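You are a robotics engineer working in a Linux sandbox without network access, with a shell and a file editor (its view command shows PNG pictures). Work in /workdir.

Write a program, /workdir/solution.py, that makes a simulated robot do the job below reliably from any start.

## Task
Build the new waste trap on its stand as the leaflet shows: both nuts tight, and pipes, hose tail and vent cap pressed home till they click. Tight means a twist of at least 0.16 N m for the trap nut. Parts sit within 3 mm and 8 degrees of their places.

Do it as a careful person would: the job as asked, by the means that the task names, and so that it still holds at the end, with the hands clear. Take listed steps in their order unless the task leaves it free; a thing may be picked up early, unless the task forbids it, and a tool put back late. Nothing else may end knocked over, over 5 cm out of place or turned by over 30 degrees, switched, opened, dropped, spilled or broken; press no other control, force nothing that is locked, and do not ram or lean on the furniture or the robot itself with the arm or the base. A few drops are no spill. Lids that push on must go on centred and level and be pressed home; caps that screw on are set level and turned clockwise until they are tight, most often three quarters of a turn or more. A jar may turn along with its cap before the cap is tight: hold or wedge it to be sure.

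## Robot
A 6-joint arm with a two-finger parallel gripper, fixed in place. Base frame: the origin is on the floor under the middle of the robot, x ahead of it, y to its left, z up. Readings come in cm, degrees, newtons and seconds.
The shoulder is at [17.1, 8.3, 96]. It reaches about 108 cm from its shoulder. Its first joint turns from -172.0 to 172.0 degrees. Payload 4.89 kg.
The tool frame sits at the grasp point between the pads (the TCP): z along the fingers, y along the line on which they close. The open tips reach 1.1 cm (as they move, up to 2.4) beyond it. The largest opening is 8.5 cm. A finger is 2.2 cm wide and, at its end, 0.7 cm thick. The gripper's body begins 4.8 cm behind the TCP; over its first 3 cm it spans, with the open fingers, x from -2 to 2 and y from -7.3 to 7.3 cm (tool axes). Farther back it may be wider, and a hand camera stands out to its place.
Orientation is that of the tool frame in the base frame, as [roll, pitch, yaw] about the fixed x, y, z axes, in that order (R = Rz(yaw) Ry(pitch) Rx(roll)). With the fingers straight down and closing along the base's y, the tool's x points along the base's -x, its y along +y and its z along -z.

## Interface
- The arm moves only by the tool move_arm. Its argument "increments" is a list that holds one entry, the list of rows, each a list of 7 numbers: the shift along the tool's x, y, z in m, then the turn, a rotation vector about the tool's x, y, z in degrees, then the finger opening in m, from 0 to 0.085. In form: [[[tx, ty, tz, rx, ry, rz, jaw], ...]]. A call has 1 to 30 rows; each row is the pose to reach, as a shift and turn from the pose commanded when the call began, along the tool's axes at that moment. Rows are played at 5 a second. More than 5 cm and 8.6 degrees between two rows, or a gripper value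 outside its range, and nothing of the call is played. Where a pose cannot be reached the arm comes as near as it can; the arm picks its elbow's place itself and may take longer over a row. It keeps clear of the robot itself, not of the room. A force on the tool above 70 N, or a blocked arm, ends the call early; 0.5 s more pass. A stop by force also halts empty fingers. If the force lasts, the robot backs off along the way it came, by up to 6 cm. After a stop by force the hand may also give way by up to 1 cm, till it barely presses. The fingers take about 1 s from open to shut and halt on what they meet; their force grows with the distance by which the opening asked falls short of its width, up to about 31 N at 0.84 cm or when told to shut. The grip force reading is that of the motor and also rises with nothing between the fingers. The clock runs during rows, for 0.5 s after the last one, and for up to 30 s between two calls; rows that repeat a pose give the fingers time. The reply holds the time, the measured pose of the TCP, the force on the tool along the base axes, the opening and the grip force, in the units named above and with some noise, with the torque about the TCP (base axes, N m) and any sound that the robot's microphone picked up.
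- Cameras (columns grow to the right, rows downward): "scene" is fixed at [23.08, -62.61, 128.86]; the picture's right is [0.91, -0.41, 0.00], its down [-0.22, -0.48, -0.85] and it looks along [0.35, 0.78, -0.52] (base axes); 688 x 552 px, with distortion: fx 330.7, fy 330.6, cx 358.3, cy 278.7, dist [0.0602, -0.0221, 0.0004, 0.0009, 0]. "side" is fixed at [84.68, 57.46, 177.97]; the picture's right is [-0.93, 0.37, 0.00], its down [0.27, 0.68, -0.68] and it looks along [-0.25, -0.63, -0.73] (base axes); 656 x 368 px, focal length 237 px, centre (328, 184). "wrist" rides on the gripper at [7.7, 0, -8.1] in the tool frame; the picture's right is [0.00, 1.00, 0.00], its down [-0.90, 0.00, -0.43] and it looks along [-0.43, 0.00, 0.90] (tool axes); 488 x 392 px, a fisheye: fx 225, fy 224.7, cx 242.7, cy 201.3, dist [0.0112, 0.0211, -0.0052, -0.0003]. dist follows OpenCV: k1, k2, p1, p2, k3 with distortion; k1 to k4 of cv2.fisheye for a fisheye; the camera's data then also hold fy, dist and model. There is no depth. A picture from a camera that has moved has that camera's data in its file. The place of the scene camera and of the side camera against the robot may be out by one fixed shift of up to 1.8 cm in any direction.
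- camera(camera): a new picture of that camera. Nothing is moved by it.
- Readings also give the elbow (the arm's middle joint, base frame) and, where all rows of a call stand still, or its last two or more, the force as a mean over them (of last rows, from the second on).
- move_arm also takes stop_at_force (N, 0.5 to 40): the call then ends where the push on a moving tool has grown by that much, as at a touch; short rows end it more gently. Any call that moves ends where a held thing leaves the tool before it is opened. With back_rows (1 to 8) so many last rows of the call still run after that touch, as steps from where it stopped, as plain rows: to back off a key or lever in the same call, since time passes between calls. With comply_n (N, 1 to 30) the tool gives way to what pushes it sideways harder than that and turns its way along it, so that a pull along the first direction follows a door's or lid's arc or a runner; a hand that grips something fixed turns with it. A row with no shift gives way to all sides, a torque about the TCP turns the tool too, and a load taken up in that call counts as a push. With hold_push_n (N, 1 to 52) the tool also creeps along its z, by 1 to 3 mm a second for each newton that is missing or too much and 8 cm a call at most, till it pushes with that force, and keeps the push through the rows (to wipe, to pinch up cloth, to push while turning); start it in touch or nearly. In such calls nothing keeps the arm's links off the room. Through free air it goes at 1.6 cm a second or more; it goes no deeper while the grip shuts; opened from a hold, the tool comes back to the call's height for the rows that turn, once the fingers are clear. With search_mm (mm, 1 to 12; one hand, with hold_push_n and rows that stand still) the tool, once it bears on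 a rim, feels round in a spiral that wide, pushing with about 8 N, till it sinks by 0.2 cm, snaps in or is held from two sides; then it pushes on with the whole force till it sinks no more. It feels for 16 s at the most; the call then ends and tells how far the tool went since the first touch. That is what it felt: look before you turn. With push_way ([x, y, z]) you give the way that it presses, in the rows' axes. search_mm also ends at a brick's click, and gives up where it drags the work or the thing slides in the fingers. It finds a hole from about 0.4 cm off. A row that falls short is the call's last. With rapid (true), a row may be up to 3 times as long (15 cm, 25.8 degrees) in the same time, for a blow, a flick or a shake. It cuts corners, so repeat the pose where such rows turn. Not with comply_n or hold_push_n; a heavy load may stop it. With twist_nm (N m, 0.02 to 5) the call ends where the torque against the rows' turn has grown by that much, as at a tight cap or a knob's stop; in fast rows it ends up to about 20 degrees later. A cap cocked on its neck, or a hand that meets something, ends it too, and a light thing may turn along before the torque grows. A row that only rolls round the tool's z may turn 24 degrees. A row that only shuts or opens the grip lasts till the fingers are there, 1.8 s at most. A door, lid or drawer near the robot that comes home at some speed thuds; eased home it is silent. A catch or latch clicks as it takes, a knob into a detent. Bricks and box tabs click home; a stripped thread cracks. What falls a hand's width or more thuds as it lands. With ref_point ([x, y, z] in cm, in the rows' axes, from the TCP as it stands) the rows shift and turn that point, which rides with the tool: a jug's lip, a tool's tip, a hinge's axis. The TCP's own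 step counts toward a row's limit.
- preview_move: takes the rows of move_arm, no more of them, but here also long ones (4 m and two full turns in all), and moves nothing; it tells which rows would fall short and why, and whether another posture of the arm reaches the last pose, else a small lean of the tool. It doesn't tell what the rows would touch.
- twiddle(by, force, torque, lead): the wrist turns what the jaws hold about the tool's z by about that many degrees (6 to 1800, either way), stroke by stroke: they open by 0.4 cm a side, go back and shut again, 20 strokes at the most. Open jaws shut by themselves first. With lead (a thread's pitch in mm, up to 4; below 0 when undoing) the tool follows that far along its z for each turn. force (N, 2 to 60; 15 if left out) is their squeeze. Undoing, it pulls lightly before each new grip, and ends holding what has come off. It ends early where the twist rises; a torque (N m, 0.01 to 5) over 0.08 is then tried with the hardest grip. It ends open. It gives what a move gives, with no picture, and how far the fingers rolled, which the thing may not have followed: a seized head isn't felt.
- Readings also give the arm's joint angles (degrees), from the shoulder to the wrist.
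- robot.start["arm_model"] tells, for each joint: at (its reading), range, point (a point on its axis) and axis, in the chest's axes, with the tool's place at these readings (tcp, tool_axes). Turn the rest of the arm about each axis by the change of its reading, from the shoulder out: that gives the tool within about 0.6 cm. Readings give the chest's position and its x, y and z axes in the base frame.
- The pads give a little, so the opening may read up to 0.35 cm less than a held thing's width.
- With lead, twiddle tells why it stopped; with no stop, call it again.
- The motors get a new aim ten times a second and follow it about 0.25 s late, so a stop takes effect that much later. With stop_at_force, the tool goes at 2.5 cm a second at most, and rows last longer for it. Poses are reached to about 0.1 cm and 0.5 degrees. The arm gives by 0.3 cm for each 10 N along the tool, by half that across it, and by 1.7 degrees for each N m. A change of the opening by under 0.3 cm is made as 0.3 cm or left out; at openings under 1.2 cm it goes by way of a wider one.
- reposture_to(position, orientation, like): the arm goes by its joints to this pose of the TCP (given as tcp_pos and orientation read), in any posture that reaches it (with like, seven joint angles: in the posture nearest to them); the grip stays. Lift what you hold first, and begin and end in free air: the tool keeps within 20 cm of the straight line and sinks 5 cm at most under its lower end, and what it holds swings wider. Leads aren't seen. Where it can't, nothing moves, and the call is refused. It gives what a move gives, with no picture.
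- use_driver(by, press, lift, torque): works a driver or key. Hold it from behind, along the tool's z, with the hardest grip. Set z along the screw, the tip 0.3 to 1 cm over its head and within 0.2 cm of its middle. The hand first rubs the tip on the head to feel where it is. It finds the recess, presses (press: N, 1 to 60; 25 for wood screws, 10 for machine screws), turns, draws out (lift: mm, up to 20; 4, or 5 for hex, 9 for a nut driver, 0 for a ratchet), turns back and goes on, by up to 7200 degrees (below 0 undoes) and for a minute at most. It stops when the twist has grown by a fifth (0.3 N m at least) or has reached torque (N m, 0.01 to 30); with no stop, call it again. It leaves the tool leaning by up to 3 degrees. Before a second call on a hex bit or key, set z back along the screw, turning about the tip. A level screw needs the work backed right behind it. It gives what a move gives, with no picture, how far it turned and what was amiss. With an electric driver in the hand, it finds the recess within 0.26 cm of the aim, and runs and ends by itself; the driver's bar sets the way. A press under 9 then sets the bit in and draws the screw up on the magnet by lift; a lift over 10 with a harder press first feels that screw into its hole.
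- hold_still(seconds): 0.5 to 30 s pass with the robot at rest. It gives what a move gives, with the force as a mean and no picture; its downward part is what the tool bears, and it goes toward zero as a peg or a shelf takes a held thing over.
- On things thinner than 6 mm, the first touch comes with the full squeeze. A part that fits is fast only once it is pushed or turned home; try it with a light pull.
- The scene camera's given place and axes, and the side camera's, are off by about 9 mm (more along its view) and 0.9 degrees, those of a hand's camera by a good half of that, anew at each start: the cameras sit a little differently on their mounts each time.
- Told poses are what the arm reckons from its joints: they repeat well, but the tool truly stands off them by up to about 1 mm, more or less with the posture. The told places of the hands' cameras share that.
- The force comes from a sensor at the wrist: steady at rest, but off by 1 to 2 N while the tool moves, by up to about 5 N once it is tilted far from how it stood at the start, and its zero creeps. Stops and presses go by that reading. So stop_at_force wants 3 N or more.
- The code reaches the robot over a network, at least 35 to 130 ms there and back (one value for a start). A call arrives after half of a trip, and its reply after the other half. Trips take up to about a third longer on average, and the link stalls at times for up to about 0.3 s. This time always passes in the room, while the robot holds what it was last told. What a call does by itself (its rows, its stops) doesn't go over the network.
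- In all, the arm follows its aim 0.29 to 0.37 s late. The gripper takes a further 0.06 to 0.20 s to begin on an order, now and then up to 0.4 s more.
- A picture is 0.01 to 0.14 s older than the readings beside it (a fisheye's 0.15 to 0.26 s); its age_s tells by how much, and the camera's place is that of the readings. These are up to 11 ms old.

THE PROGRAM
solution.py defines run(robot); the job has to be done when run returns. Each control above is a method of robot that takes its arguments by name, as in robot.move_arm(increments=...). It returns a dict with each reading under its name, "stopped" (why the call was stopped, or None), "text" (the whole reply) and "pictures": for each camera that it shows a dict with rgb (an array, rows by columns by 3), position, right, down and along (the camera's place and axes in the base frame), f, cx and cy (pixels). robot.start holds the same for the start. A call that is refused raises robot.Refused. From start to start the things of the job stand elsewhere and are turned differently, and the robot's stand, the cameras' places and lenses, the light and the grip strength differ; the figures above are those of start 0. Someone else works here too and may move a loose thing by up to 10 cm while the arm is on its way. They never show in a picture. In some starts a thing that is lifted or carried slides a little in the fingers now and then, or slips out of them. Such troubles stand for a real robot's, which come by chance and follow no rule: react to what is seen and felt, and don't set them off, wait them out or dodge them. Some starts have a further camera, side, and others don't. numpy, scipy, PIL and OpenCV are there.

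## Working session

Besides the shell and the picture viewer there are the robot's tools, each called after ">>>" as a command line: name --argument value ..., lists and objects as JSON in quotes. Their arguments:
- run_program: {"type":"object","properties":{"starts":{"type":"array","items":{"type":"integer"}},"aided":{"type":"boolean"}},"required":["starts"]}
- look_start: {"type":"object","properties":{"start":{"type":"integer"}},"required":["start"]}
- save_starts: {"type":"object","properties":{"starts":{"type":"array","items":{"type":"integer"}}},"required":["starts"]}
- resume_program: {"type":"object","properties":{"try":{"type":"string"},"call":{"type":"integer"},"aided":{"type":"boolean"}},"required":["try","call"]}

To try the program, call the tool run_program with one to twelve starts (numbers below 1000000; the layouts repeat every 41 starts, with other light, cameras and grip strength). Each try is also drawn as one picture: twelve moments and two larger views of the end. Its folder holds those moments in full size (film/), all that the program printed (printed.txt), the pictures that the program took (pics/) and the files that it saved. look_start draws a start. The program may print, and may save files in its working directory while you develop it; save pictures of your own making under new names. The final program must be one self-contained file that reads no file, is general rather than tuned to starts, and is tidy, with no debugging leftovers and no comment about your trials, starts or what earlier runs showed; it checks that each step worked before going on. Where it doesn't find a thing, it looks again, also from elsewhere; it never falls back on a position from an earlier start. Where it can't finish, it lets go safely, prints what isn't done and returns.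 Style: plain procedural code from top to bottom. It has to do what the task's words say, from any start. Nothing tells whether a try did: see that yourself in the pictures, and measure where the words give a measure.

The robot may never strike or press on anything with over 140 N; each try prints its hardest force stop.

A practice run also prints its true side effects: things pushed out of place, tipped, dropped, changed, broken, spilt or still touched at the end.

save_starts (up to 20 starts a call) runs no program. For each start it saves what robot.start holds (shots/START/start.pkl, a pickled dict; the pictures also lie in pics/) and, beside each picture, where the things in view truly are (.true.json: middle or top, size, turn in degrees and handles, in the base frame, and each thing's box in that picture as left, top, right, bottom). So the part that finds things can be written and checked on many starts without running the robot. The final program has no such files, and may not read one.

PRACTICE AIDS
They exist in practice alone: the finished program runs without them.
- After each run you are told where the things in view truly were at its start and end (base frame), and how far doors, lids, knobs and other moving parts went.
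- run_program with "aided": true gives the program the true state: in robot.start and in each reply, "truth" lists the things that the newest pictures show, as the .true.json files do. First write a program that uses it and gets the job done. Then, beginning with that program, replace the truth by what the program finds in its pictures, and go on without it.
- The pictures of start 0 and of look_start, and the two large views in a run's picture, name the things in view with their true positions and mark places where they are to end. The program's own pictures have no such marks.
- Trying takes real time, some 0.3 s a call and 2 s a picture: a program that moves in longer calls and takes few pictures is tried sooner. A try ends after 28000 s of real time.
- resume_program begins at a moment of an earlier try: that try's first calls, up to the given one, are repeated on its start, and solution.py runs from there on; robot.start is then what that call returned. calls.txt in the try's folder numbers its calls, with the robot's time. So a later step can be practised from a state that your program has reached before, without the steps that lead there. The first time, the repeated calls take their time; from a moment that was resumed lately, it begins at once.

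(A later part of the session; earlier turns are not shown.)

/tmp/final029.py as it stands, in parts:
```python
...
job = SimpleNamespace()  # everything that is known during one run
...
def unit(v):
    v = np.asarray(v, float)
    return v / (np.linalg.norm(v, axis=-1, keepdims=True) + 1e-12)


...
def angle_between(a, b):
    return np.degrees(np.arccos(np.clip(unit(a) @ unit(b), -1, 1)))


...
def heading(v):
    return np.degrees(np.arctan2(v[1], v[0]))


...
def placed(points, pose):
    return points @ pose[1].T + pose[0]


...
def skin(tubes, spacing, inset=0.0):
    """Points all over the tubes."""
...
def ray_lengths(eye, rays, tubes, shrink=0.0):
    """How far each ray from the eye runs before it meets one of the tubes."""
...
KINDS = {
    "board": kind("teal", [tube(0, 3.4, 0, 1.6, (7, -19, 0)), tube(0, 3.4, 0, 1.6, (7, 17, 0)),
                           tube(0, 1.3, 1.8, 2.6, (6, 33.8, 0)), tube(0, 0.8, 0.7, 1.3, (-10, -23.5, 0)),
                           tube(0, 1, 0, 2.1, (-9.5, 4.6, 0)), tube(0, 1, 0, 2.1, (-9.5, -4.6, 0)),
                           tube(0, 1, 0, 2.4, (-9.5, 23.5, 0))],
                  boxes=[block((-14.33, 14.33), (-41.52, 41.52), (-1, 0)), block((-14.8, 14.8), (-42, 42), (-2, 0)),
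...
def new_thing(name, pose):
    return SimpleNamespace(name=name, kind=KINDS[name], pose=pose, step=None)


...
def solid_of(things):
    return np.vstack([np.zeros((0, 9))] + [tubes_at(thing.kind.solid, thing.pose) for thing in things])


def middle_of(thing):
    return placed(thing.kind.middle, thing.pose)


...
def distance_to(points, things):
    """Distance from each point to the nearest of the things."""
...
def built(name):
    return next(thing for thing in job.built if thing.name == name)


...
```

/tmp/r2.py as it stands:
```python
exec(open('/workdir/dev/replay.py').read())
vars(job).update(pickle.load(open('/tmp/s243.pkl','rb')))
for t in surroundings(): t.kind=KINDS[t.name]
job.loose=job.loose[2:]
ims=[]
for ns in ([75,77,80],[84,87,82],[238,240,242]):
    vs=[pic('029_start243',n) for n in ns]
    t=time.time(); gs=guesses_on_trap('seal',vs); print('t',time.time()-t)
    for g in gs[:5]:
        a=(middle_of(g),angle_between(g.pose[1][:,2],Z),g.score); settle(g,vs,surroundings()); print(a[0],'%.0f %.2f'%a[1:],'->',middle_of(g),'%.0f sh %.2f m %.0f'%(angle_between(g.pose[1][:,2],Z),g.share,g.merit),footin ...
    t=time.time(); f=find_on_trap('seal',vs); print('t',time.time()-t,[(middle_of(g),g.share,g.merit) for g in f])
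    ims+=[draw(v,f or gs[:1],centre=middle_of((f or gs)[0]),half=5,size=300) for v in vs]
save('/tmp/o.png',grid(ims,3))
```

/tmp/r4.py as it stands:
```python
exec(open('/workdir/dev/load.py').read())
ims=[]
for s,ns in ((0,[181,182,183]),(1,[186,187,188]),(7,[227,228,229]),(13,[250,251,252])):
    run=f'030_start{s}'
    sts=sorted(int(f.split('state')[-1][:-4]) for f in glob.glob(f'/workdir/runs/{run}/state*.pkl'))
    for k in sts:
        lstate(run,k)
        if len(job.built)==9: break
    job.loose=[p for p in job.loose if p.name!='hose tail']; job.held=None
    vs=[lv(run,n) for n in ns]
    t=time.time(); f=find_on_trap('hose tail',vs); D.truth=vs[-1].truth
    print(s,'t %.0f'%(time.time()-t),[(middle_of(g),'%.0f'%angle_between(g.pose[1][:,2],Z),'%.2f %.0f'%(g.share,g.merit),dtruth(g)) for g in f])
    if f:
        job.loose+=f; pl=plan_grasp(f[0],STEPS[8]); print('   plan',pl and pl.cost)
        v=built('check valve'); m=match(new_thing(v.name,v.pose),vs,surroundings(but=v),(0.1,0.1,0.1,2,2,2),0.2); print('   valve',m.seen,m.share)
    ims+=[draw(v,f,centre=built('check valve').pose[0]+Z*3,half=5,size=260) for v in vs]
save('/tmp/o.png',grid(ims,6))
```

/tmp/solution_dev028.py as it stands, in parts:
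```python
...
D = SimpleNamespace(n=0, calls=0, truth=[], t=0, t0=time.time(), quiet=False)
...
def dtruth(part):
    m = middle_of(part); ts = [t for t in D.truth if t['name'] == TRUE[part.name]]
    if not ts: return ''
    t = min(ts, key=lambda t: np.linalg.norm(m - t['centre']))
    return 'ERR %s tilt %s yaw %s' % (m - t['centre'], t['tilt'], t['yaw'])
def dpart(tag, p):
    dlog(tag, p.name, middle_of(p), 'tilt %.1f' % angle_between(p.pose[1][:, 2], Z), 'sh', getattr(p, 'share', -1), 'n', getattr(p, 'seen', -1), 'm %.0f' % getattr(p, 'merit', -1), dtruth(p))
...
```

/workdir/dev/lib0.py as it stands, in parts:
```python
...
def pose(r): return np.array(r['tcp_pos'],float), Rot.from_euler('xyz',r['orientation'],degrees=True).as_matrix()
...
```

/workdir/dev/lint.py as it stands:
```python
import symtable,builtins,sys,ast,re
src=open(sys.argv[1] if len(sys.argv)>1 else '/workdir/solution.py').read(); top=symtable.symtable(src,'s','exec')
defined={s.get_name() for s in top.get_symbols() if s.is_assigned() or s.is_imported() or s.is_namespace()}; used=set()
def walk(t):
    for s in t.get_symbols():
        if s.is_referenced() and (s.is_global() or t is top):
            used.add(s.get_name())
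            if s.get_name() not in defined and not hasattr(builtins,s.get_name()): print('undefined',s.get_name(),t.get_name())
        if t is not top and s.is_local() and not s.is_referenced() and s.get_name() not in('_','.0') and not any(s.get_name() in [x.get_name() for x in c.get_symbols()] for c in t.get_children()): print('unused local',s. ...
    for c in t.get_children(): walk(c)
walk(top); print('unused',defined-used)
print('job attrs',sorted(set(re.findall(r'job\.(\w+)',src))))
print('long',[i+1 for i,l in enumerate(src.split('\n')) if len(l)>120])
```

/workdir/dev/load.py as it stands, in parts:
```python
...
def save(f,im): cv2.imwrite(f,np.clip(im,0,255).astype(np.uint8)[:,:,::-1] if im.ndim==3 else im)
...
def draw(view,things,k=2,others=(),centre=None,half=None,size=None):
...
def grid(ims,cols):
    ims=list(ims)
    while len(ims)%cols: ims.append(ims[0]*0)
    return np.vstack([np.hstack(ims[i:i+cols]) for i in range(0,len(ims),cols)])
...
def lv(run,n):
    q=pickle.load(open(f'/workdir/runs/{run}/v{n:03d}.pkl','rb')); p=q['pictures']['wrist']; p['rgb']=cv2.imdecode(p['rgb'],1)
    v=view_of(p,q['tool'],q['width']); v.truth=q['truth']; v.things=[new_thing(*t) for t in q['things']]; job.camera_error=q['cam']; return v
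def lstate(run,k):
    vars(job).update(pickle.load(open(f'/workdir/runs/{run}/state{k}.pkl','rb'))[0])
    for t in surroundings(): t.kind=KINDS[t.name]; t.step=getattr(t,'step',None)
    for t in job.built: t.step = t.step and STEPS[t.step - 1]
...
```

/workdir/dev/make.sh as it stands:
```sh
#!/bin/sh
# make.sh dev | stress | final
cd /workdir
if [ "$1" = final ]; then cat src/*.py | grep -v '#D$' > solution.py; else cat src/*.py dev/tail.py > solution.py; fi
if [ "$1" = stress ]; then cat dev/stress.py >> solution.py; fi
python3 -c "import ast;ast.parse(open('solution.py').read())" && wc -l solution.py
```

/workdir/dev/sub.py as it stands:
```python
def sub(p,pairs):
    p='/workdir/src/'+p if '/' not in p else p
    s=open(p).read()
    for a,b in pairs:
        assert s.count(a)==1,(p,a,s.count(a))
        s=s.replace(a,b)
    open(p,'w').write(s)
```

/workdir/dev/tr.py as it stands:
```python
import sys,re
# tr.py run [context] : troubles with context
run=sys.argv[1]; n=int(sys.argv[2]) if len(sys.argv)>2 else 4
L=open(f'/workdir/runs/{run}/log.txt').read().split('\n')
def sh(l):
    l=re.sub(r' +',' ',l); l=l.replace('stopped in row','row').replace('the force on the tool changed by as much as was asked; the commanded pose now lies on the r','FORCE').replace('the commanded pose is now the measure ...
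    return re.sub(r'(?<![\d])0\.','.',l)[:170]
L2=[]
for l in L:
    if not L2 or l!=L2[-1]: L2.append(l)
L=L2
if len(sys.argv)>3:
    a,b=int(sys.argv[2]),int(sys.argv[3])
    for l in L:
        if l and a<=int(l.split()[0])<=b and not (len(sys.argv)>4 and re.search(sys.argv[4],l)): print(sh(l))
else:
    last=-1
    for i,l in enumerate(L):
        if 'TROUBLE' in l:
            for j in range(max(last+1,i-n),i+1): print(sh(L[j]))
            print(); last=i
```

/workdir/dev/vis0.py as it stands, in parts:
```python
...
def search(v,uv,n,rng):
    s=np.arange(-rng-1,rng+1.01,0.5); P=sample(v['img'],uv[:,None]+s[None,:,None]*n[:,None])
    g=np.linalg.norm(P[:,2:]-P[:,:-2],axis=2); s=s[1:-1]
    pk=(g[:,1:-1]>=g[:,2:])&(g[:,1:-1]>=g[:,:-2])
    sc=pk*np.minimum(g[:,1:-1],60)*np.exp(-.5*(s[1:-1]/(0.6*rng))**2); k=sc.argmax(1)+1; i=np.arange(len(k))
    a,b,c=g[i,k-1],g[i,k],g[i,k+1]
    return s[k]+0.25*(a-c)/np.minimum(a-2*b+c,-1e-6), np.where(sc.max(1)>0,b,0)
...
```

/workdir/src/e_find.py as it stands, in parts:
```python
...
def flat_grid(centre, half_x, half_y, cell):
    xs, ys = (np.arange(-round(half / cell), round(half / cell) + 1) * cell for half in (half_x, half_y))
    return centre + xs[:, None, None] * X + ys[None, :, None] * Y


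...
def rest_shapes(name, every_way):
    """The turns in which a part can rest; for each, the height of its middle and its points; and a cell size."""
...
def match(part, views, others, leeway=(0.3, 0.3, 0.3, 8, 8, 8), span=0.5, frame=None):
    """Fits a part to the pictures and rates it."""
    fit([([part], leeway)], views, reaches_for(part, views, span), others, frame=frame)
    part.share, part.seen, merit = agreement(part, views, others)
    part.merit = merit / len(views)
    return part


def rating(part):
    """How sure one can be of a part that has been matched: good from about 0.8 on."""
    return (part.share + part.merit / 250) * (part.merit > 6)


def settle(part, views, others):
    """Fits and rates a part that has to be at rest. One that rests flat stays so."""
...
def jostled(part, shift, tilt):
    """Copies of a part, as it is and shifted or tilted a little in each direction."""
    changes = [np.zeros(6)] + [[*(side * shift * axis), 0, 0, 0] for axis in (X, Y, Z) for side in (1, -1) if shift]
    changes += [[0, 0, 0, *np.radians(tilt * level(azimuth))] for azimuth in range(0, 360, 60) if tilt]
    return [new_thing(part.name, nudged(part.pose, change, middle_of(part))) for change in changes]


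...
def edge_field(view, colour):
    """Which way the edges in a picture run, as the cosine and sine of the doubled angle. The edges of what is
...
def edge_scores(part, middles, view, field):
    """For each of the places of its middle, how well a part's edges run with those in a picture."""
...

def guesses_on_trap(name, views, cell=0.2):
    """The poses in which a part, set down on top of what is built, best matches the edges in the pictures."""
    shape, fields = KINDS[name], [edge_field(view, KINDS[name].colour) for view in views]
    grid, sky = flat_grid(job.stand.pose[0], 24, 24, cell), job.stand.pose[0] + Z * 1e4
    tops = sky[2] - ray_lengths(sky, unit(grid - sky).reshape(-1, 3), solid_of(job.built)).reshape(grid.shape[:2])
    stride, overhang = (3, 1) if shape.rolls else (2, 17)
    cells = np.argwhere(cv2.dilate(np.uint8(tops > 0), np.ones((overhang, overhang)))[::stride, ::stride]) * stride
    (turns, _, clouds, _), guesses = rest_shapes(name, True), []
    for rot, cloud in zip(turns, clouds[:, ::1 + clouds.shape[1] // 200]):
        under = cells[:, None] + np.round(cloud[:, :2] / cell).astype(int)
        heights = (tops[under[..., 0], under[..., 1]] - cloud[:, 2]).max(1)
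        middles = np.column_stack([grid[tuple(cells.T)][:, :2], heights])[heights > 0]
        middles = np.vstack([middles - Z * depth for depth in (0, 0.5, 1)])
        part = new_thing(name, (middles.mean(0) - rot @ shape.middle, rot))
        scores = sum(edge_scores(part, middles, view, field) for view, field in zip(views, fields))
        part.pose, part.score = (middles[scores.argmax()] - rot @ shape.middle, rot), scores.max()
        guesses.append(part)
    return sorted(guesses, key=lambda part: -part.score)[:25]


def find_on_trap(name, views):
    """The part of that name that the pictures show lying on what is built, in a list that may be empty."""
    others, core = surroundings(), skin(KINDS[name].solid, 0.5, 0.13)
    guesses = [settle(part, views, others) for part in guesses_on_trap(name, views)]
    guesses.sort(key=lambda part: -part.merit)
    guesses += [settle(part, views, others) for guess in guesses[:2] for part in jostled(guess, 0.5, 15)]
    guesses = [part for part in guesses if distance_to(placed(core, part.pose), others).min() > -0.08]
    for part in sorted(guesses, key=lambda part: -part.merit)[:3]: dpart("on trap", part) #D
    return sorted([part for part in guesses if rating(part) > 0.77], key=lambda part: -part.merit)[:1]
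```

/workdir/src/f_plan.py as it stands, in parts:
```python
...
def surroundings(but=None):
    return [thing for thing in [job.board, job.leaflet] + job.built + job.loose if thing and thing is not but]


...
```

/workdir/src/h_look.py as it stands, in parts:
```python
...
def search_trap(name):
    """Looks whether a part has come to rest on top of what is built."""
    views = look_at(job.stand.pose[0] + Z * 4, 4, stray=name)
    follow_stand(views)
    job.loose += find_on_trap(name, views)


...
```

```bash
cd /workdir; for s in 0 1 4 12 26; do echo "== $s"; grep 'FORCED\|on trap' runs/031_start$s/log.txt | awk '/FORCED/{print; last=""} /on trap/{if($2!=last)print; last=$2}' | sed 's/  */ /g; s/\([^0-9]\)0\./\1./g' | cut -c1-130; done; t=$(grep 'FORCED DROP strainer' runs/031_start26/log.txt | awk '{print $1}'); python3 dev/tr.py 031_start26 $t 1600 'built|search [a-rt-z]|  >' | cut -c1-130 | head -30
```

```text
== 0
 865 v115 FORCED DROP hose tail [-.43 .16 . ] .54
 900 v122 on trap hose tail [73.17 11.85 92.55] tilt .1 sh .83 n 266 m 55 ERR [-.03 -.05 -.15] tilt 0 yaw 141.0
 1023 v142 FORCED DROP vent cap [-.43 -.38 . ] .77
 1064 v149 on trap vent cap [72.77 -3.78 94.71] tilt 17.6 sh .85 n 238 m 20 ERR [-.03 .02 -.19] tilt 17 yaw 170.0
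 1182 v169 FORCED DROP gasket [-.16 -.23 . ] 1.21
 1223 v176 on trap gasket [73.04 5.58 92.21] tilt .2 sh .90 n 382 m 61 ERR [-.06 -.02 -.09] tilt 0 yaw -90.0
 1329 v194 FORCED DROP bowl [-.43 -.75 . ] 1.32
 1363 v201 on trap bowl [73.68 6.29 94.14] tilt 39.1 sh .74 n 514 m 53 ERR [-.02 -.01 -.06] tilt 38 yaw 119.0
 1484 v219 FORCED DROP strainer [ .62 -.57 . ] 1.34
 1520 v226 on trap strainer [72.81 6.02 95.74] tilt 41.4 sh .76 n 274 m 50 ERR [ .01 .02 -.16] tilt 41 yaw -173.0
== 1
 825 v118 FORCED DROP hose tail [-.03 -.58 . ] .63
 872 v125 on trap hose tail [73.27 20.34 93.19] tilt 31.8 sh .78 n 231 m 20 ERR [ .07 -.06 -.01] tilt 32 yaw -43.0
 996 v145 FORCED DROP vent cap [-.37 -.14 . ] .78
 1042 v152 on trap vent cap [72.69 5.87 94.87] tilt 24.4 sh .88 n 240 m 20 ERR [ .09 -.03 -.03] tilt 25 yaw -172.0
 1173 v172 FORCED DROP gasket [-.91 .02 . ] 1.30
 1214 v179 on trap gasket [72.47 15.64 92.21] tilt .4 sh .90 n 388 m 53 ERR [ .07 -.06 -.09] tilt 0 yaw -91.0
 1328 v197 FORCED DROP bowl [-.42 .67 . ] .84
 1362 v204 on trap bowl [74.03 14.05 94.32] tilt 57.3 sh .81 n 415 m 95 ERR [ .13 -.05 -.18] tilt 58 yaw -145.0
 1470 v222 FORCED DROP strainer [ .39 -1.02 . ] 1.15
 1510 v229 on trap strainer [72.94 16.13 95.57] tilt 63.7 sh .69 n 439 m 28 ERR [ .14 -.07 -.13] tilt 63 yaw 16.0
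== 4
 885 v129 FORCED DROP vent cap [.26 .49 . ] 1.34
 921 v136 on trap vent cap [68.58 2. 94.63] tilt 19.5 sh .87 n 249 m 24 ERR [-.02 .1 -.27] tilt 23 yaw 144.0
 1041 v156 FORCED DROP gasket [.27 .08 . ] 1.12
 1082 v163 on trap gasket [68.34 10.86 92.15] tilt 179.5 sh .94 n 393 m 66 ERR [ .04 .06 -.15] tilt 0 yaw -89.0
 1192 v181 FORCED DROP bowl [-.48 -. . ] .98
 1576 v226 FORCED DROP strainer [-.06 -.46 . ] .57
 1609 v233 on trap strainer [68.16 10.58 94.72] tilt .0 sh .86 n 137 m 62 ERR [ .06 -.02 -.18] tilt 0 yaw -163.0
== 12
 1024 v148 FORCED DROP gasket [-.17 -.38 . ] .68
 1064 v155 on trap gasket [82.65 5.29 92.23] tilt 179.8 sh .92 n 390 m 62 ERR [-.05 -.01 -.07] tilt 0 yaw -91.0
 1173 v173 FORCED DROP bowl [.2 .81 . ] .99
 1208 v180 on trap bowl [82.76 4.2 94.39] tilt 52.7 sh .87 n 429 m 103 ERR [-.04 . -.01] tilt 53 yaw 116.0
 1487 v227 on trap strainer [84.69 -.9 95.11] tilt 127.3 sh .39 n 307 m -6 ERR [ 61.39 -53.4 93.21] tilt 0 yaw 73.0
== 26
 982 v140 FORCED DROP gasket [-.69 .51 . ] 1.38
 1022 v147 on trap gasket [82.03 1.49 92.22] tilt 179.5 sh .93 n 382 m 65 ERR [ .03 .09 -.08] tilt 0 yaw -100.0
 1125 v165 FORCED DROP bowl [-.59 .06 . ] .63
 1162 v172 on trap bowl [84.02 .71 94.15] tilt 36.4 sh .79 n 422 m 87 ERR [ .02 .11 -.05] tilt 37 yaw 34.0
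 1270 v190 FORCED DROP strainer [ .37 -1. . ] 1.35
 1314 v197 on trap strainer [83.4 -.12 94.68] tilt 123.1 sh .61 n 410 m 20 ERR [ .6 -1.42 -1.02] tilt 63 yaw 63.0
 1513 v228 on trap strainer [82.95 1.1 94.44] tilt 153.3 sh .56 n 201 m 7 ERR [ .15 -.2 -1.26] tilt 63 yaw 63.0
 1270 v190 FORCED DROP strainer [ .37 -1. . ] 1.35
 1273 v190 TROUBLE the strainer was dropped on purpose
 1291 v193 review strainer [83.77 -1. 76.49] tilt .2 sh .18 n 85 m -0 ERR [ .97 -2.3 -19.21] tilt 63 yaw 63.0
 1314 v197 on trap strainer [83.4 -.12 94.68] tilt 123.1 sh .61 n 410 m 20 ERR [ .6 -1.42 -1.02] tilt 63 yaw 63.0
 1314 v197 on trap strainer [83.39 -.02 94.42] tilt 134.0 sh .51 n 279 m -7 ERR [ .59 -1.32 -1.28] tilt 63 yaw 63.0
 1314 v197 on trap strainer [ 87.17 -10.43 95.42] tilt 66.0 sh .43 n 391 m -7 ERR [ 4.37 -11.73 -.28] tilt 63 yaw 63.0
 1348 v201 search strainer [ 95.79 -59.06 76.44] tilt 90.0 sh .78 n 113 m 13 ERR [ 12.99 -60.36 -19.26] tilt 63 yaw 63.0
 1364 v203 review strainer [ 96.23 -59.34 76.35] tilt 104.7 sh .40 n 164 m -6 ERR [ 13.43 -60.64 -19.35] tilt 63 yaw 63.0
 1389 v207 search strainer [108.93 37.57 75.59] tilt 134.4 sh .74 n 108 m 18 ERR [ 26.13 36.27 -20.11] tilt 63 yaw 63.0
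 1404 v209 review strainer [109.67 37.01 75. ] tilt 129.1 sh .36 n 200 m -0 ERR [ 26.87 35.71 -20.7 ] tilt 63 yaw 63.0
 1429 v213 search strainer [80.33 3.82 77.33] tilt 127.0 sh .58 n 50 m 8 ERR [ -2.47 2.52 -18.37] tilt 63 yaw 63.0
 1443 v215 review strainer [79.65 3.91 76.94] tilt 121.6 sh .56 n 262 m 1 ERR [ -3.15 2.61 -18.76] tilt 63 yaw 63.0
 1443 v215 refound strainer [82.24 15.67 81.18] tilt 19.8 sh .62 n 94 m 8 ERR [ -.56 14.37 -14.52] tilt 63 yaw 63.0
 1466 v219 search strainer [ 64.26 -51.04 77.22] tilt 42.9 sh .63 n 125 m 21 ERR [-18.54 -52.34 -18.48] tilt 63 yaw 63.0
 1466 v219 TROUBLE no strainer can be found
 1484 v222 check bowl [83.11 .67 92.73] tilt .1 sh .83 n 267 m 64 ERR [ .01 .07 -.07] tilt 0 yaw -6.0
 1484 v222 ===== strainer call 760 real 2766
 1495 v224 review strainer [ 63.72 -50.5 78.28] tilt 67.2 sh .23 n 174 m -0 ERR [-19.08 -51.8 -17.42] tilt 63 yaw 63.0
 1513 v228 on trap strainer [82.95 1.1 94.44] tilt 153.3 sh .56 n 201 m 7 ERR [ .15 -.2 -1.26] tilt 63 yaw 63.0
 1513 v228 on trap strainer [82.9 1.07 94.39] tilt 153.7 sh .55 n 188 m 6 ERR [ .1 -.23 -1.31] tilt 63 yaw 63.0
 1513 v228 on trap strainer [82.9 1.08 94.47] tilt 152.8 sh .56 n 194 m 6 ERR [ .1 -.22 -1.23] tilt 63 yaw 63.0
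```

```bash
cd /workdir && cat > /tmp/r7.py <<'EOF'
exec(open('/workdir/dev/load.py').read())
import re
def cases():
    for run in sorted(glob.glob('/workdir/runs/03[01]_start*')):
        seen=set()
        for l in open(run+'/log.txt'):
            m=re.match(r' *\d+ v(\d+) on trap ([a-z ]+) \[',l)
            if m and m[1] not in seen:
                seen.add(m[1]); yield run.split('/')[-1],int(m[1]),m[2]
def load(run,n,name):
    best=None
    for k in sorted(int(f.split('state')[-1][:-4]) for f in glob.glob(f'/workdir/runs/{run}/state*.pkl')):
        if pickle.load(open(f'/workdir/runs/{run}/state{k}.pkl','rb'))[1]<=n: best=k
    lstate(run,best); job.held=None
    vs=[lv(run,k) for k in range(n-3,n+1)]; D.truth=[t for v in vs[::-1] for t in v.truth]
    job.loose=[p for p in job.loose if p.name!=name]
    for t,u in zip(job.built,vs[-1].things[2:]): t.pose=u.pose
    return vs
if __name__=='__main__':
  for i,(run,n,name) in enumerate(cases()):
    if len(sys.argv)>2 and i%2!=int(sys.argv[2]): continue
    if not re.search(sys.argv[1],f'{run} {name}') or name=='check valve': continue
    vs=load(run,n,name); t=time.time(); f=find_on_trap(name,vs)
    print(run,n,name,'t %.0f'%(time.time()-t),[('%.0f'%angle_between(g.pose[1][:,2],Z),'%.2f %.0f r %.2f'%(g.share,g.merit,rating(g)),dtruth(g)) for g in f],flush=True)
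EOF
cat > /tmp/r8.py <<'EOF'
__name__='x'
exec(open('/tmp/r7.py').read())
ims=[]
for n in (197,228):
    vs=load('031_start26',n,'strainer'); gs=guesses_on_trap('strainer',vs)
    for g in gs:
        a=(middle_of(g),angle_between(g.pose[1][:,2],Z),heading(g.pose[1][:,2]),g.score); settle(g,vs,surroundings())
        if g.merit>5 or 40<a[1]<90: print(a[0],'%.0f %.0f %.2f'%a[1:],'->',middle_of(g),'%.0f %.0f sh %.2f m %.0f'%(angle_between(g.pose[1][:,2],Z),heading(g.pose[1][:,2]),g.share,g.merit))
    print()
    ims+=[draw(v,[max(gs,key=lambda g:g.merit)],centre=built('bowl').pose[0]+Z*4,half=6,size=300) for v in vs]
save('/tmp/o.png',grid(ims,4))
EOF
python3 /tmp/r8.py
```

```text
[86.77 -5.5  91.26] 68 0 0.48 -> [86.53 -5.33 91.63] 62 -0 sh 0.46 m -5
[87.97  4.5  96.93] 90 0 0.48 -> [87.65  4.3  96.93] 90 -2 sh 0.25 m -23
[85.97 -3.9  94.94] 90 180 0.44 -> [85.97 -4.06 94.94] 90 176 sh 0.42 m -10
[86.77 -3.5  94.47] 90 160 0.43 -> [86.63 -3.52 94.47] 90 162 sh 0.34 m -19
[ 87.17 -10.3   95.22] 68 20 0.42 -> [ 87.17 -10.42  95.42] 66 18 sh 0.42 m -8
[85.57 -5.1  95.74] 90 -20 0.39 -> [85.45 -5.04 95.74] 90 -15 sh 0.35 m -10
[86.77 -5.5  92.51] 68 -20 0.38 -> [86.62 -5.39 92.33] 72 -15 sh 0.31 m -10
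[83.97 -0.3  95.08] 112 -60 0.32 -> [83.85 -0.35 94.82] 116 -66 sh 0.50 m 14
[88.37  0.1  94.97] 90 -160 0.31 -> [88.3   0.14 94.97] 90 -161 sh 0.33 m -9
[83.57  0.9  95.96] 68 100 0.29 -> [83.63  1.07 95.97] 68 105 sh 0.44 m -0
[85.97 -5.1  94.9 ] 90 20 0.29 -> [86.02 -5.29 94.9 ] 90 16 sh 0.39 m -7

[87.97 -3.11 95.74] 90 0 0.48 -> [88.18 -3.36 95.74] 90 -6 sh 0.32 m -16
[85.57  6.09 95.83] 68 0 0.46 -> [85.61  6.3  95.79] 72 -0 sh 0.38 m -8
[85.97 -3.91 94.94] 90 180 0.46 -> [86.01 -3.99 94.94] 90 177 sh 0.39 m -13
[86.77 -3.51 94.47] 90 160 0.44 -> [86.68 -3.47 94.47] 90 162 sh 0.33 m -19
[ 87.17 -10.31  95.22] 68 20 0.40 -> [ 87.17 -10.44  95.6 ] 66 17 sh 0.42 m -9
[86.77 -8.31 96.61] 90 -20 0.39 -> [86.8  -8.17 96.61] 90 -15 sh 0.30 m -17
[84.77  8.49 97.43] 68 -20 0.36 -> [84.67  8.6  97.6 ] 70 -22 sh 0.36 m -12
[82.77  1.29 94.43] 157 120 0.32 -> [82.9   1.07 94.48] 153 108 sh 0.58 m 6
[88.37  1.69 94.72] 90 -160 0.30 -> [88.45  1.79 94.72] 90 -160 sh 0.24 m -17
[85.97 -5.11 94.9 ] 90 20 0.30 -> [86.09 -5.38 94.9 ] 90 19 sh 0.40 m -9
```

View /tmp/o.png

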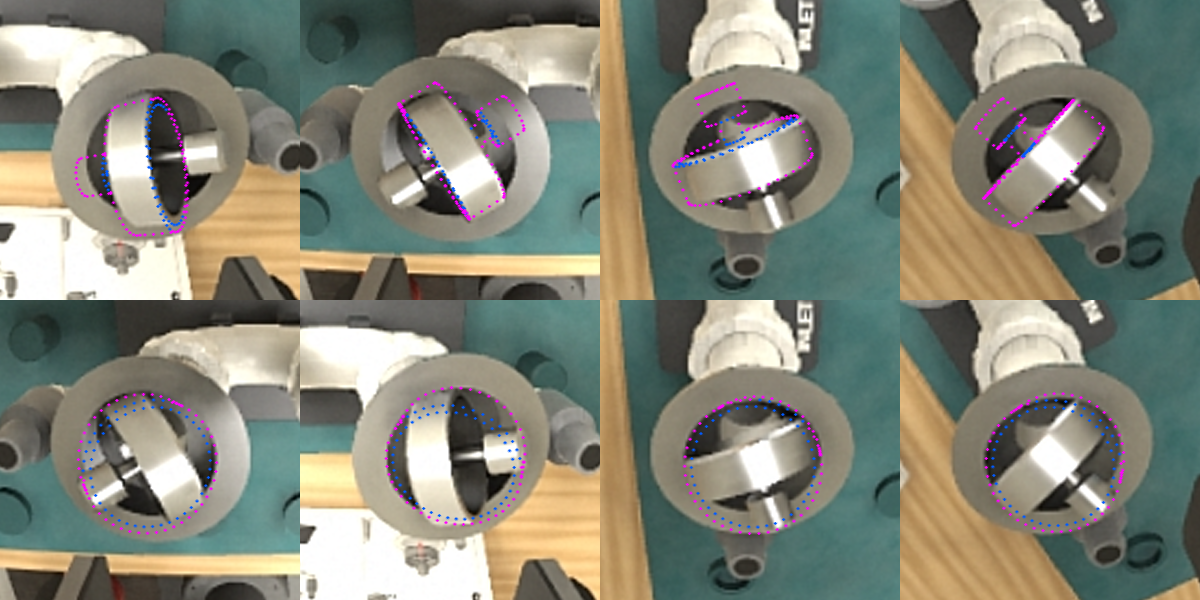

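```bash
cd /workdir && cat > /tmp/e4.py <<'EOF'
exec(open('/workdir/dev/sub.py').read())
src=open('/workdir/src/e_find.py').read()
a=src.index('def guesses_on_trap('); b=src.index('def find_on_trap(')
new='''def guesses_on_trap(name, views, cell=0.2):
    """The poses in which a part, set down on top of what is built, best matches the edges in the pictures.
    One whose middle hangs over the side is less likely."""
    shape, fields = KINDS[name], [edge_field(view, KINDS[name].colour) for view in views]
    grid, sky = flat_grid(job.stand.pose[0], 24, 24, cell), job.stand.pose[0] + Z * 1e4
    tops = sky[2] - ray_lengths(sky, unit(grid - sky).reshape(-1, 3), solid_of(job.built)).reshape(grid.shape[:2])
    overhang = cv2.distanceTransform(np.uint8(tops < 0), cv2.DIST_L2, 3) * cell
    stride, most = (3, 0.1) if shape.rolls else (2, 1.6)
    cells = np.argwhere(overhang[::stride, ::stride] < most) * stride
    (turns, _, clouds, _), guesses = rest_shapes(name, True), []
    for rot, cloud in zip(turns, clouds[:, ::1 + clouds.shape[1] // 200]):
        under = cells[:, None] + np.round(cloud[:, :2] / cell).astype(int)
        heights = (tops[under[..., 0], under[..., 1]] - cloud[:, 2]).max(1)
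        spots = tuple(cells[heights > 0].T)
        middles = np.vstack([np.column_stack([grid[spots][:, :2], heights[heights > 0] - dip]) for dip in (0, 0.5, 1)])
        part = new_thing(name, (middles.mean(0) - rot @ shape.middle, rot))
        scores = sum(edge_scores(part, middles, view, field) for view, field in zip(views, fields)) / len(views)
        scores -= 0.05 * np.tile(overhang[spots], 3)
        part.pose, part.score = (middles[scores.argmax()] - rot @ shape.middle, rot), scores.max()
        guesses.append(part)
    return sorted(guesses, key=lambda part: -part.score)[:40]


'''
open('/workdir/src/e_find.py','w').write(src[:a]+new+src[b:])
sub('e_find.py',[("for guess in guesses[:2] for part in jostled(guess, 0.5, 15)]","for guess in guesses[:3] for part in jostled(guess, 0.5, 15)]")])
EOF
python3 /tmp/e4.py; export OMP_NUM_THREADS=1 OPENBLAS_NUM_THREADS=1; (python3 /tmp/r7.py . 0 > /tmp/a0.txt 2>&1 & python3 /tmp/r7.py . 1 > /tmp/a1.txt 2>&1; wait); cat /tmp/a0.txt /tmp/a1.txt | sort | sed 's/  */ /g; s/\([^0-9]\)0\./\1./g; s/_start/_/' | cut -c1-120; python3 /tmp/r4.py | grep -c ERR; python3 /tmp/r2.py | grep -c '\[(array'
```

```text
030_1 48 seal t 8 [('12', '.85 44 r 1.02', 'ERR [ .05 -.07 -.06] tilt 12 yaw -99.0')]
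030_12 108 seal t 8 []
030_12 139 seal t 8 [('0', '.66 28 r .77', 'ERR [-.04 -.07 .7 ] tilt 0 yaw -88.0')]
030_12 29 seal t 8 []
030_12 83 seal t 8 []
030_13 156 inlet pipe t 28 [('12', '.89 74 r 1.19', 'ERR [ .02 .04 -.15] tilt 12 yaw -163.0')]
030_13 187 outlet tee t 30 []
030_13 29 seal t 9 [('34', '.88 41 r 1.05', 'ERR [-.04 -.01 -.1 ] tilt 34 yaw -85.0')]
030_13 52 seal t 8 [('167', '.91 55 r 1.13', 'ERR [-.05 .06 -.06] tilt 13 yaw -90.0')]
030_4 29 seal t 7 [('1', '.93 71 r 1.21', 'ERR [ .02 .07 -.08] tilt 0 yaw -90.0')]
030_4 90 nut t 9 [('40', '.83 45 r 1.01', 'ERR [ .04 -.02 -.15] tilt 41 yaw -29.0')]
030_7 138 inlet pipe t 27 [('17', '.91 71 r 1.19', 'ERR [ .06 -.15 .01] tilt 17 yaw -178.0')]
030_7 48 seal t 7 [('156', '.85 39 r 1.01', 'ERR [ .02 -.18 -.01] tilt 25 yaw -84.0')]
031_0 122 hose tail t 9 [('0', '.83 55 r 1.05', 'ERR [-.03 -.05 -.15] tilt 0 yaw 141.0')]
031_0 149 vent cap t 9 [('18', '.85 20 r .93', 'ERR [-.03 .02 -.19] tilt 17 yaw 170.0')]
031_0 176 gasket t 9 [('0', '.90 61 r 1.15', 'ERR [-.06 -.02 -.1 ] tilt 0 yaw -90.0')]
031_0 201 bowl t 12 [('39', '.74 54 r .96', 'ERR [-.02 -.01 -.05] tilt 38 yaw 119.0')]
031_0 226 strainer t 11 [('42', '.76 50 r .95', 'ERR [ .02 .03 -.17] tilt 41 yaw -173.0')]
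031_1 125 hose tail t 10 [('32', '.77 19 r .85', 'ERR [ .07 -.07 -.01] tilt 32 yaw -43.0')]
031_1 152 vent cap t 9 [('24', '.88 20 r .96', 'ERR [ .09 -.03 -.03] tilt 25 yaw -172.0')]
031_1 179 gasket t 9 [('0', '.90 53 r 1.11', 'ERR [ .07 -.06 -.08] tilt 0 yaw -91.0')]
031_1 204 bowl t 12 [('57', '.81 95 r 1.19', 'ERR [ .13 -.05 -.18] tilt 58 yaw -145.0')]
031_1 229 strainer t 11 [('64', '.69 28 r .80', 'ERR [ .14 -.07 -.14] tilt 63 yaw 16.0')]
031_12 155 gasket t 9 [('180', '.93 63 r 1.18', 'ERR [-.04 -.01 -.07] tilt 0 yaw -91.0')]
031_12 180 bowl t 12 [('53', '.87 103 r 1.29', 'ERR [-.04 . -.01] tilt 53 yaw 116.0')]
031_12 227 strainer t 11 []
031_26 147 gasket t 9 [('180', '.93 66 r 1.19', 'ERR [ .03 .09 -.08] tilt 0 yaw -100.0')]
031_26 172 bowl t 12 [('36', '.79 87 r 1.13', 'ERR [ .02 .11 -.05] tilt 37 yaw 34.0')]
031_26 197 strainer t 11 [('63', '.69 41 r .85', 'ERR [ .03 .02 -.17] tilt 63 yaw 63.0')]
031_26 228 strainer t 11 [('63', '.71 44 r .88', 'ERR [ .04 .02 -.17] tilt 63 yaw 63.0')]
031_4 136 vent cap t 9 [('19', '.87 25 r .97', 'ERR [-.02 .1 -.27] tilt 23 yaw 144.0')]
031_4 163 gasket t 8 [('179', '.94 66 r 1.20', 'ERR [ .04 .06 -.15] tilt 0 yaw -89.0')]
031_4 233 strainer t 12 [('0', '.85 61 r 1.09', 'ERR [ .05 -.02 -.18] tilt 0 yaw -163.0')]
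3
3
```

```bash
cd /workdir && cat > /tmp/e5.py <<'EOF'
exec(open('/workdir/dev/sub.py').read())
src=open('/workdir/src/e_find.py').read()
a=src.index('def guesses_on_trap(')
new='''def guesses_on_trap(name, views, least, most, cell=0.2):
    """The poses in which a part, set down on top of what is built, best matches the edges in the pictures.
    Its middle overhangs the side by at least and at most so much."""
    shape, fields = KINDS[name], [edge_field(view, KINDS[name].colour) for view in views]
    grid, sky = flat_grid(job.stand.pose[0], 24, 24, cell), job.stand.pose[0] + Z * 1e4
    tops = sky[2] - ray_lengths(sky, unit(grid - sky).reshape(-1, 3), solid_of(job.built)).reshape(grid.shape[:2])
    overhang, stride = cv2.distanceTransform(np.uint8(tops < 0), cv2.DIST_L2, 3) * cell, 3 if shape.rolls else 2
    cells = np.argwhere(((least <= overhang) & (overhang <= most))[::stride, ::stride]) * stride
    (turns, _, clouds, _), guesses = rest_shapes(name, True), []
    for rot, cloud in zip(turns, clouds[:, ::1 + clouds.shape[1] // 200]):
        under = cells[:, None] + np.round(cloud[:, :2] / cell).astype(int)
        heights = (tops[under[..., 0], under[..., 1]] - cloud[:, 2]).max(1)
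        middles = np.column_stack([grid[tuple(cells.T)][:, :2], heights])[heights > 0]
        middles = np.vstack([middles - Z * depth for depth in (0, 0.5, 1)])
        part = new_thing(name, (middles.mean(0) - rot @ shape.middle, rot))
        scores = sum(edge_scores(part, middles, view, field) for view, field in zip(views, fields))
        part.pose, part.score = (middles[scores.argmax()] - rot @ shape.middle, rot), scores.max()
        guesses.append(part)
    return sorted(guesses, key=lambda part: -part.score)[:30]


def find_on_trap(name, views):
    """The part of that name that the pictures show lying or hanging on what is built, or None.
    It must not cut into anything, nor be a second sight of its twin."""
    others, core = surroundings(), skin(KINDS[name].solid, 0.5, 0.13)
    twins = [middle_of(twin) for twin in others if twin.name == name]
    for overhang in [(0, 0.1)] + [(0.1, 1.6)] * (not KINDS[name].rolls):
        guesses = [settle(part, views, others) for part in guesses_on_trap(name, views, *overhang)]
        guesses.sort(key=lambda part: -part.merit)
        guesses += [settle(part, views, others) for guess in guesses[:3] for part in jostled(guess, 0.5, 15)]
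        for part in sorted(guesses, key=lambda part: -part.merit)[:3]: dpart("on trap", part) #D
        guesses = [part for part in guesses if rating(part) > 0.77
                   and distance_to(placed(core, part.pose), others).min() > -0.08
                   and all(np.linalg.norm(middle_of(part) - twin) > 1.2 for twin in twins)]
        if guesses:
            return max(guesses, key=lambda part: part.merit)
    return None
'''
open('/workdir/src/e_find.py','w').write(src[:a]+new)
sub('h_look.py',[("    job.loose += find_on_trap(name, views)\n","    part = find_on_trap(name, views)\n    if part:\n        job.loose.append(part)\n")])
EOF
python3 /tmp/e5.py
sed -i 's/f=find_on_trap(\([^)]*\))/f=[p for p in [find_on_trap(\1)] if p]/' /tmp/r7.py /tmp/r4.py /tmp/r2.py; sed -i "s/guesses_on_trap('seal',vs)/guesses_on_trap('seal',vs,0,0.1)/" /tmp/r2.py
export OMP_NUM_THREADS=1 OPENBLAS_NUM_THREADS=1; (python3 /tmp/r7.py . 0 > /tmp/a0.txt 2>&1 & python3 /tmp/r7.py . 1 > /tmp/a1.txt 2>&1; wait); cat /tmp/a0.txt /tmp/a1.txt | sort | sed 's/  */ /g; s/\([^0-9]\)0\./\1./g; s/_start/_/' | cut -c1-105; (python3 /tmp/r4.py | grep ' t ' & python3 /tmp/r2.py | grep -c '\[(array'; wait)
```

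```text
030_1 48 seal t 4 [('12', '.85 44 r 1.02', 'ERR [ .05 -.07 -.06] tilt 12 yaw -99.0')]
030_12 108 seal t 8 []
030_12 139 seal t 8 []
030_12 29 seal t 8 []
030_12 83 seal t 8 []
030_13 156 inlet pipe t 25 [('12', '.89 74 r 1.19', 'ERR [ .02 .04 -.15] tilt 12 yaw -163.0')]
030_13 187 outlet tee t 26 []
030_13 29 seal t 4 [('34', '.88 41 r 1.05', 'ERR [-.04 -.01 -.1 ] tilt 34 yaw -85.0')]
030_13 52 seal t 4 [('167', '.91 55 r 1.13', 'ERR [-.05 .06 -.06] tilt 13 yaw -90.0')]
030_4 29 seal t 5 [('1', '.93 71 r 1.21', 'ERR [ .02 .07 -.08] tilt 0 yaw -90.0')]
030_4 90 nut t 6 [('40', '.83 45 r 1.01', 'ERR [ .04 -.02 -.15] tilt 41 yaw -29.0')]
030_7 138 inlet pipe t 25 [('17', '.91 71 r 1.19', 'ERR [ .06 -.15 .01] tilt 17 yaw -178.0')]
030_7 48 seal t 5 [('156', '.85 39 r 1.01', 'ERR [ .02 -.18 -.01] tilt 25 yaw -84.0')]
031_0 122 hose tail t 6 [('0', '.83 55 r 1.05', 'ERR [-.03 -.05 -.15] tilt 0 yaw 141.0')]
031_0 149 vent cap t 6 [('18', '.85 20 r .93', 'ERR [-.03 .02 -.19] tilt 17 yaw 170.0')]
031_0 176 gasket t 5 [('0', '.90 61 r 1.15', 'ERR [-.06 -.02 -.1 ] tilt 0 yaw -90.0')]
031_0 201 bowl t 8 [('39', '.74 54 r .96', 'ERR [-.02 -.01 -.05] tilt 38 yaw 119.0')]
031_0 226 strainer t 6 [('42', '.76 50 r .95', 'ERR [ .02 .03 -.17] tilt 41 yaw -173.0')]
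031_1 125 hose tail t 6 [('32', '.77 19 r .85', 'ERR [ .07 -.07 -.01] tilt 32 yaw -43.0')]
031_1 152 vent cap t 5 [('24', '.88 20 r .96', 'ERR [ .09 -.03 -.03] tilt 25 yaw -172.0')]
031_1 179 gasket t 5 [('0', '.90 53 r 1.11', 'ERR [ .07 -.06 -.08] tilt 0 yaw -91.0')]
031_1 204 bowl t 7 [('57', '.81 95 r 1.18', 'ERR [ .13 -.05 -.18] tilt 58 yaw -145.0')]
031_1 229 strainer t 6 [('64', '.69 28 r .80', 'ERR [ .14 -.07 -.14] tilt 63 yaw 16.0')]
031_12 155 gasket t 5 [('180', '.92 62 r 1.17', 'ERR [-.05 -.01 -.07] tilt 0 yaw -91.0')]
031_12 180 bowl t 7 [('53', '.87 103 r 1.29', 'ERR [-.04 . -.01] tilt 53 yaw 116.0')]
031_12 227 strainer t 12 []
031_26 147 gasket t 5 [('180', '.92 65 r 1.19', 'ERR [ .03 .09 -.08] tilt 0 yaw -100.0')]
031_26 172 bowl t 7 [('36', '.79 90 r 1.15', 'ERR [ .03 .11 -.05] tilt 37 yaw 34.0')]
031_26 197 strainer t 6 [('63', '.69 41 r .85', 'ERR [ .03 .02 -.17] tilt 63 yaw 63.0')]
031_26 228 strainer t 6 [('63', '.71 44 r .88', 'ERR [ .04 .02 -.17] tilt 63 yaw 63.0')]
031_4 136 vent cap t 5 [('19', '.87 25 r .97', 'ERR [-.02 .1 -.27] tilt 23 yaw 144.0')]
031_4 163 gasket t 5 [('179', '.94 66 r 1.20', 'ERR [ .04 .06 -.15] tilt 0 yaw -89.0')]
031_4 233 strainer t 6 [('0', '.85 61 r 1.09', 'ERR [ .05 -.02 -.18] tilt 0 yaw -163.0')]
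3
0 t 10 [(array([74.37, 13.04, 93.1 ]), '42', '0.91 25', 'ERR [-0.03 -0.06 -0.1 ] tilt 41 yaw -172.0')]
1 t 5 [(array([72.35, 21.3 , 93.  ]), '25', '0.82 31', 'ERR [ 0.05 -0.1  -0.1 ] tilt 24 yaw -69.0')]
7 t 5 [(array([82.6 , 14.88, 93.15]), '42', '0.83 24', 'ERR [ 0.1  -0.22 -0.05] tilt 42 yaw 162.0')]
13 t 5 [(array([87.56, 22.06, 93.04]), '17', '0.92 43', 'ERR [-0.04 -0.04 -0.16] tilt 17 yaw 173.0')]
```

```bash
cd /workdir && sh dev/make.sh final && wc -l solution.py && awk 'length>120' solution.py | head; python3 dev/lint.py | grep -v 'unused local' | head; grep -n 'dlog\|dpart\|#D\|pickle\|open(' solution.py | head; python3 -c "import ast;ast.parse(open('solution.py').read());print('ok')"; diff /tmp/final029.py solution.py | wc -l
```

```text
1953 solution.py
1953 solution.py
unused {'run'}
job attrs ['arm', 'bare_bench', 'board', 'built', 'camera_error', 'clicks', 'force', 'grip_width', 'handled', 'held', 'hold', 'in_doubt', 'jaw', 'leaflet', 'loose', 'misses', 'pose', 'robot', 'searches', 'seated', 'snaps', 'stand', 'stand_spot', 'threaded', 'tints', 'troubles', 'width', 'widths']
long []
ok
122
```

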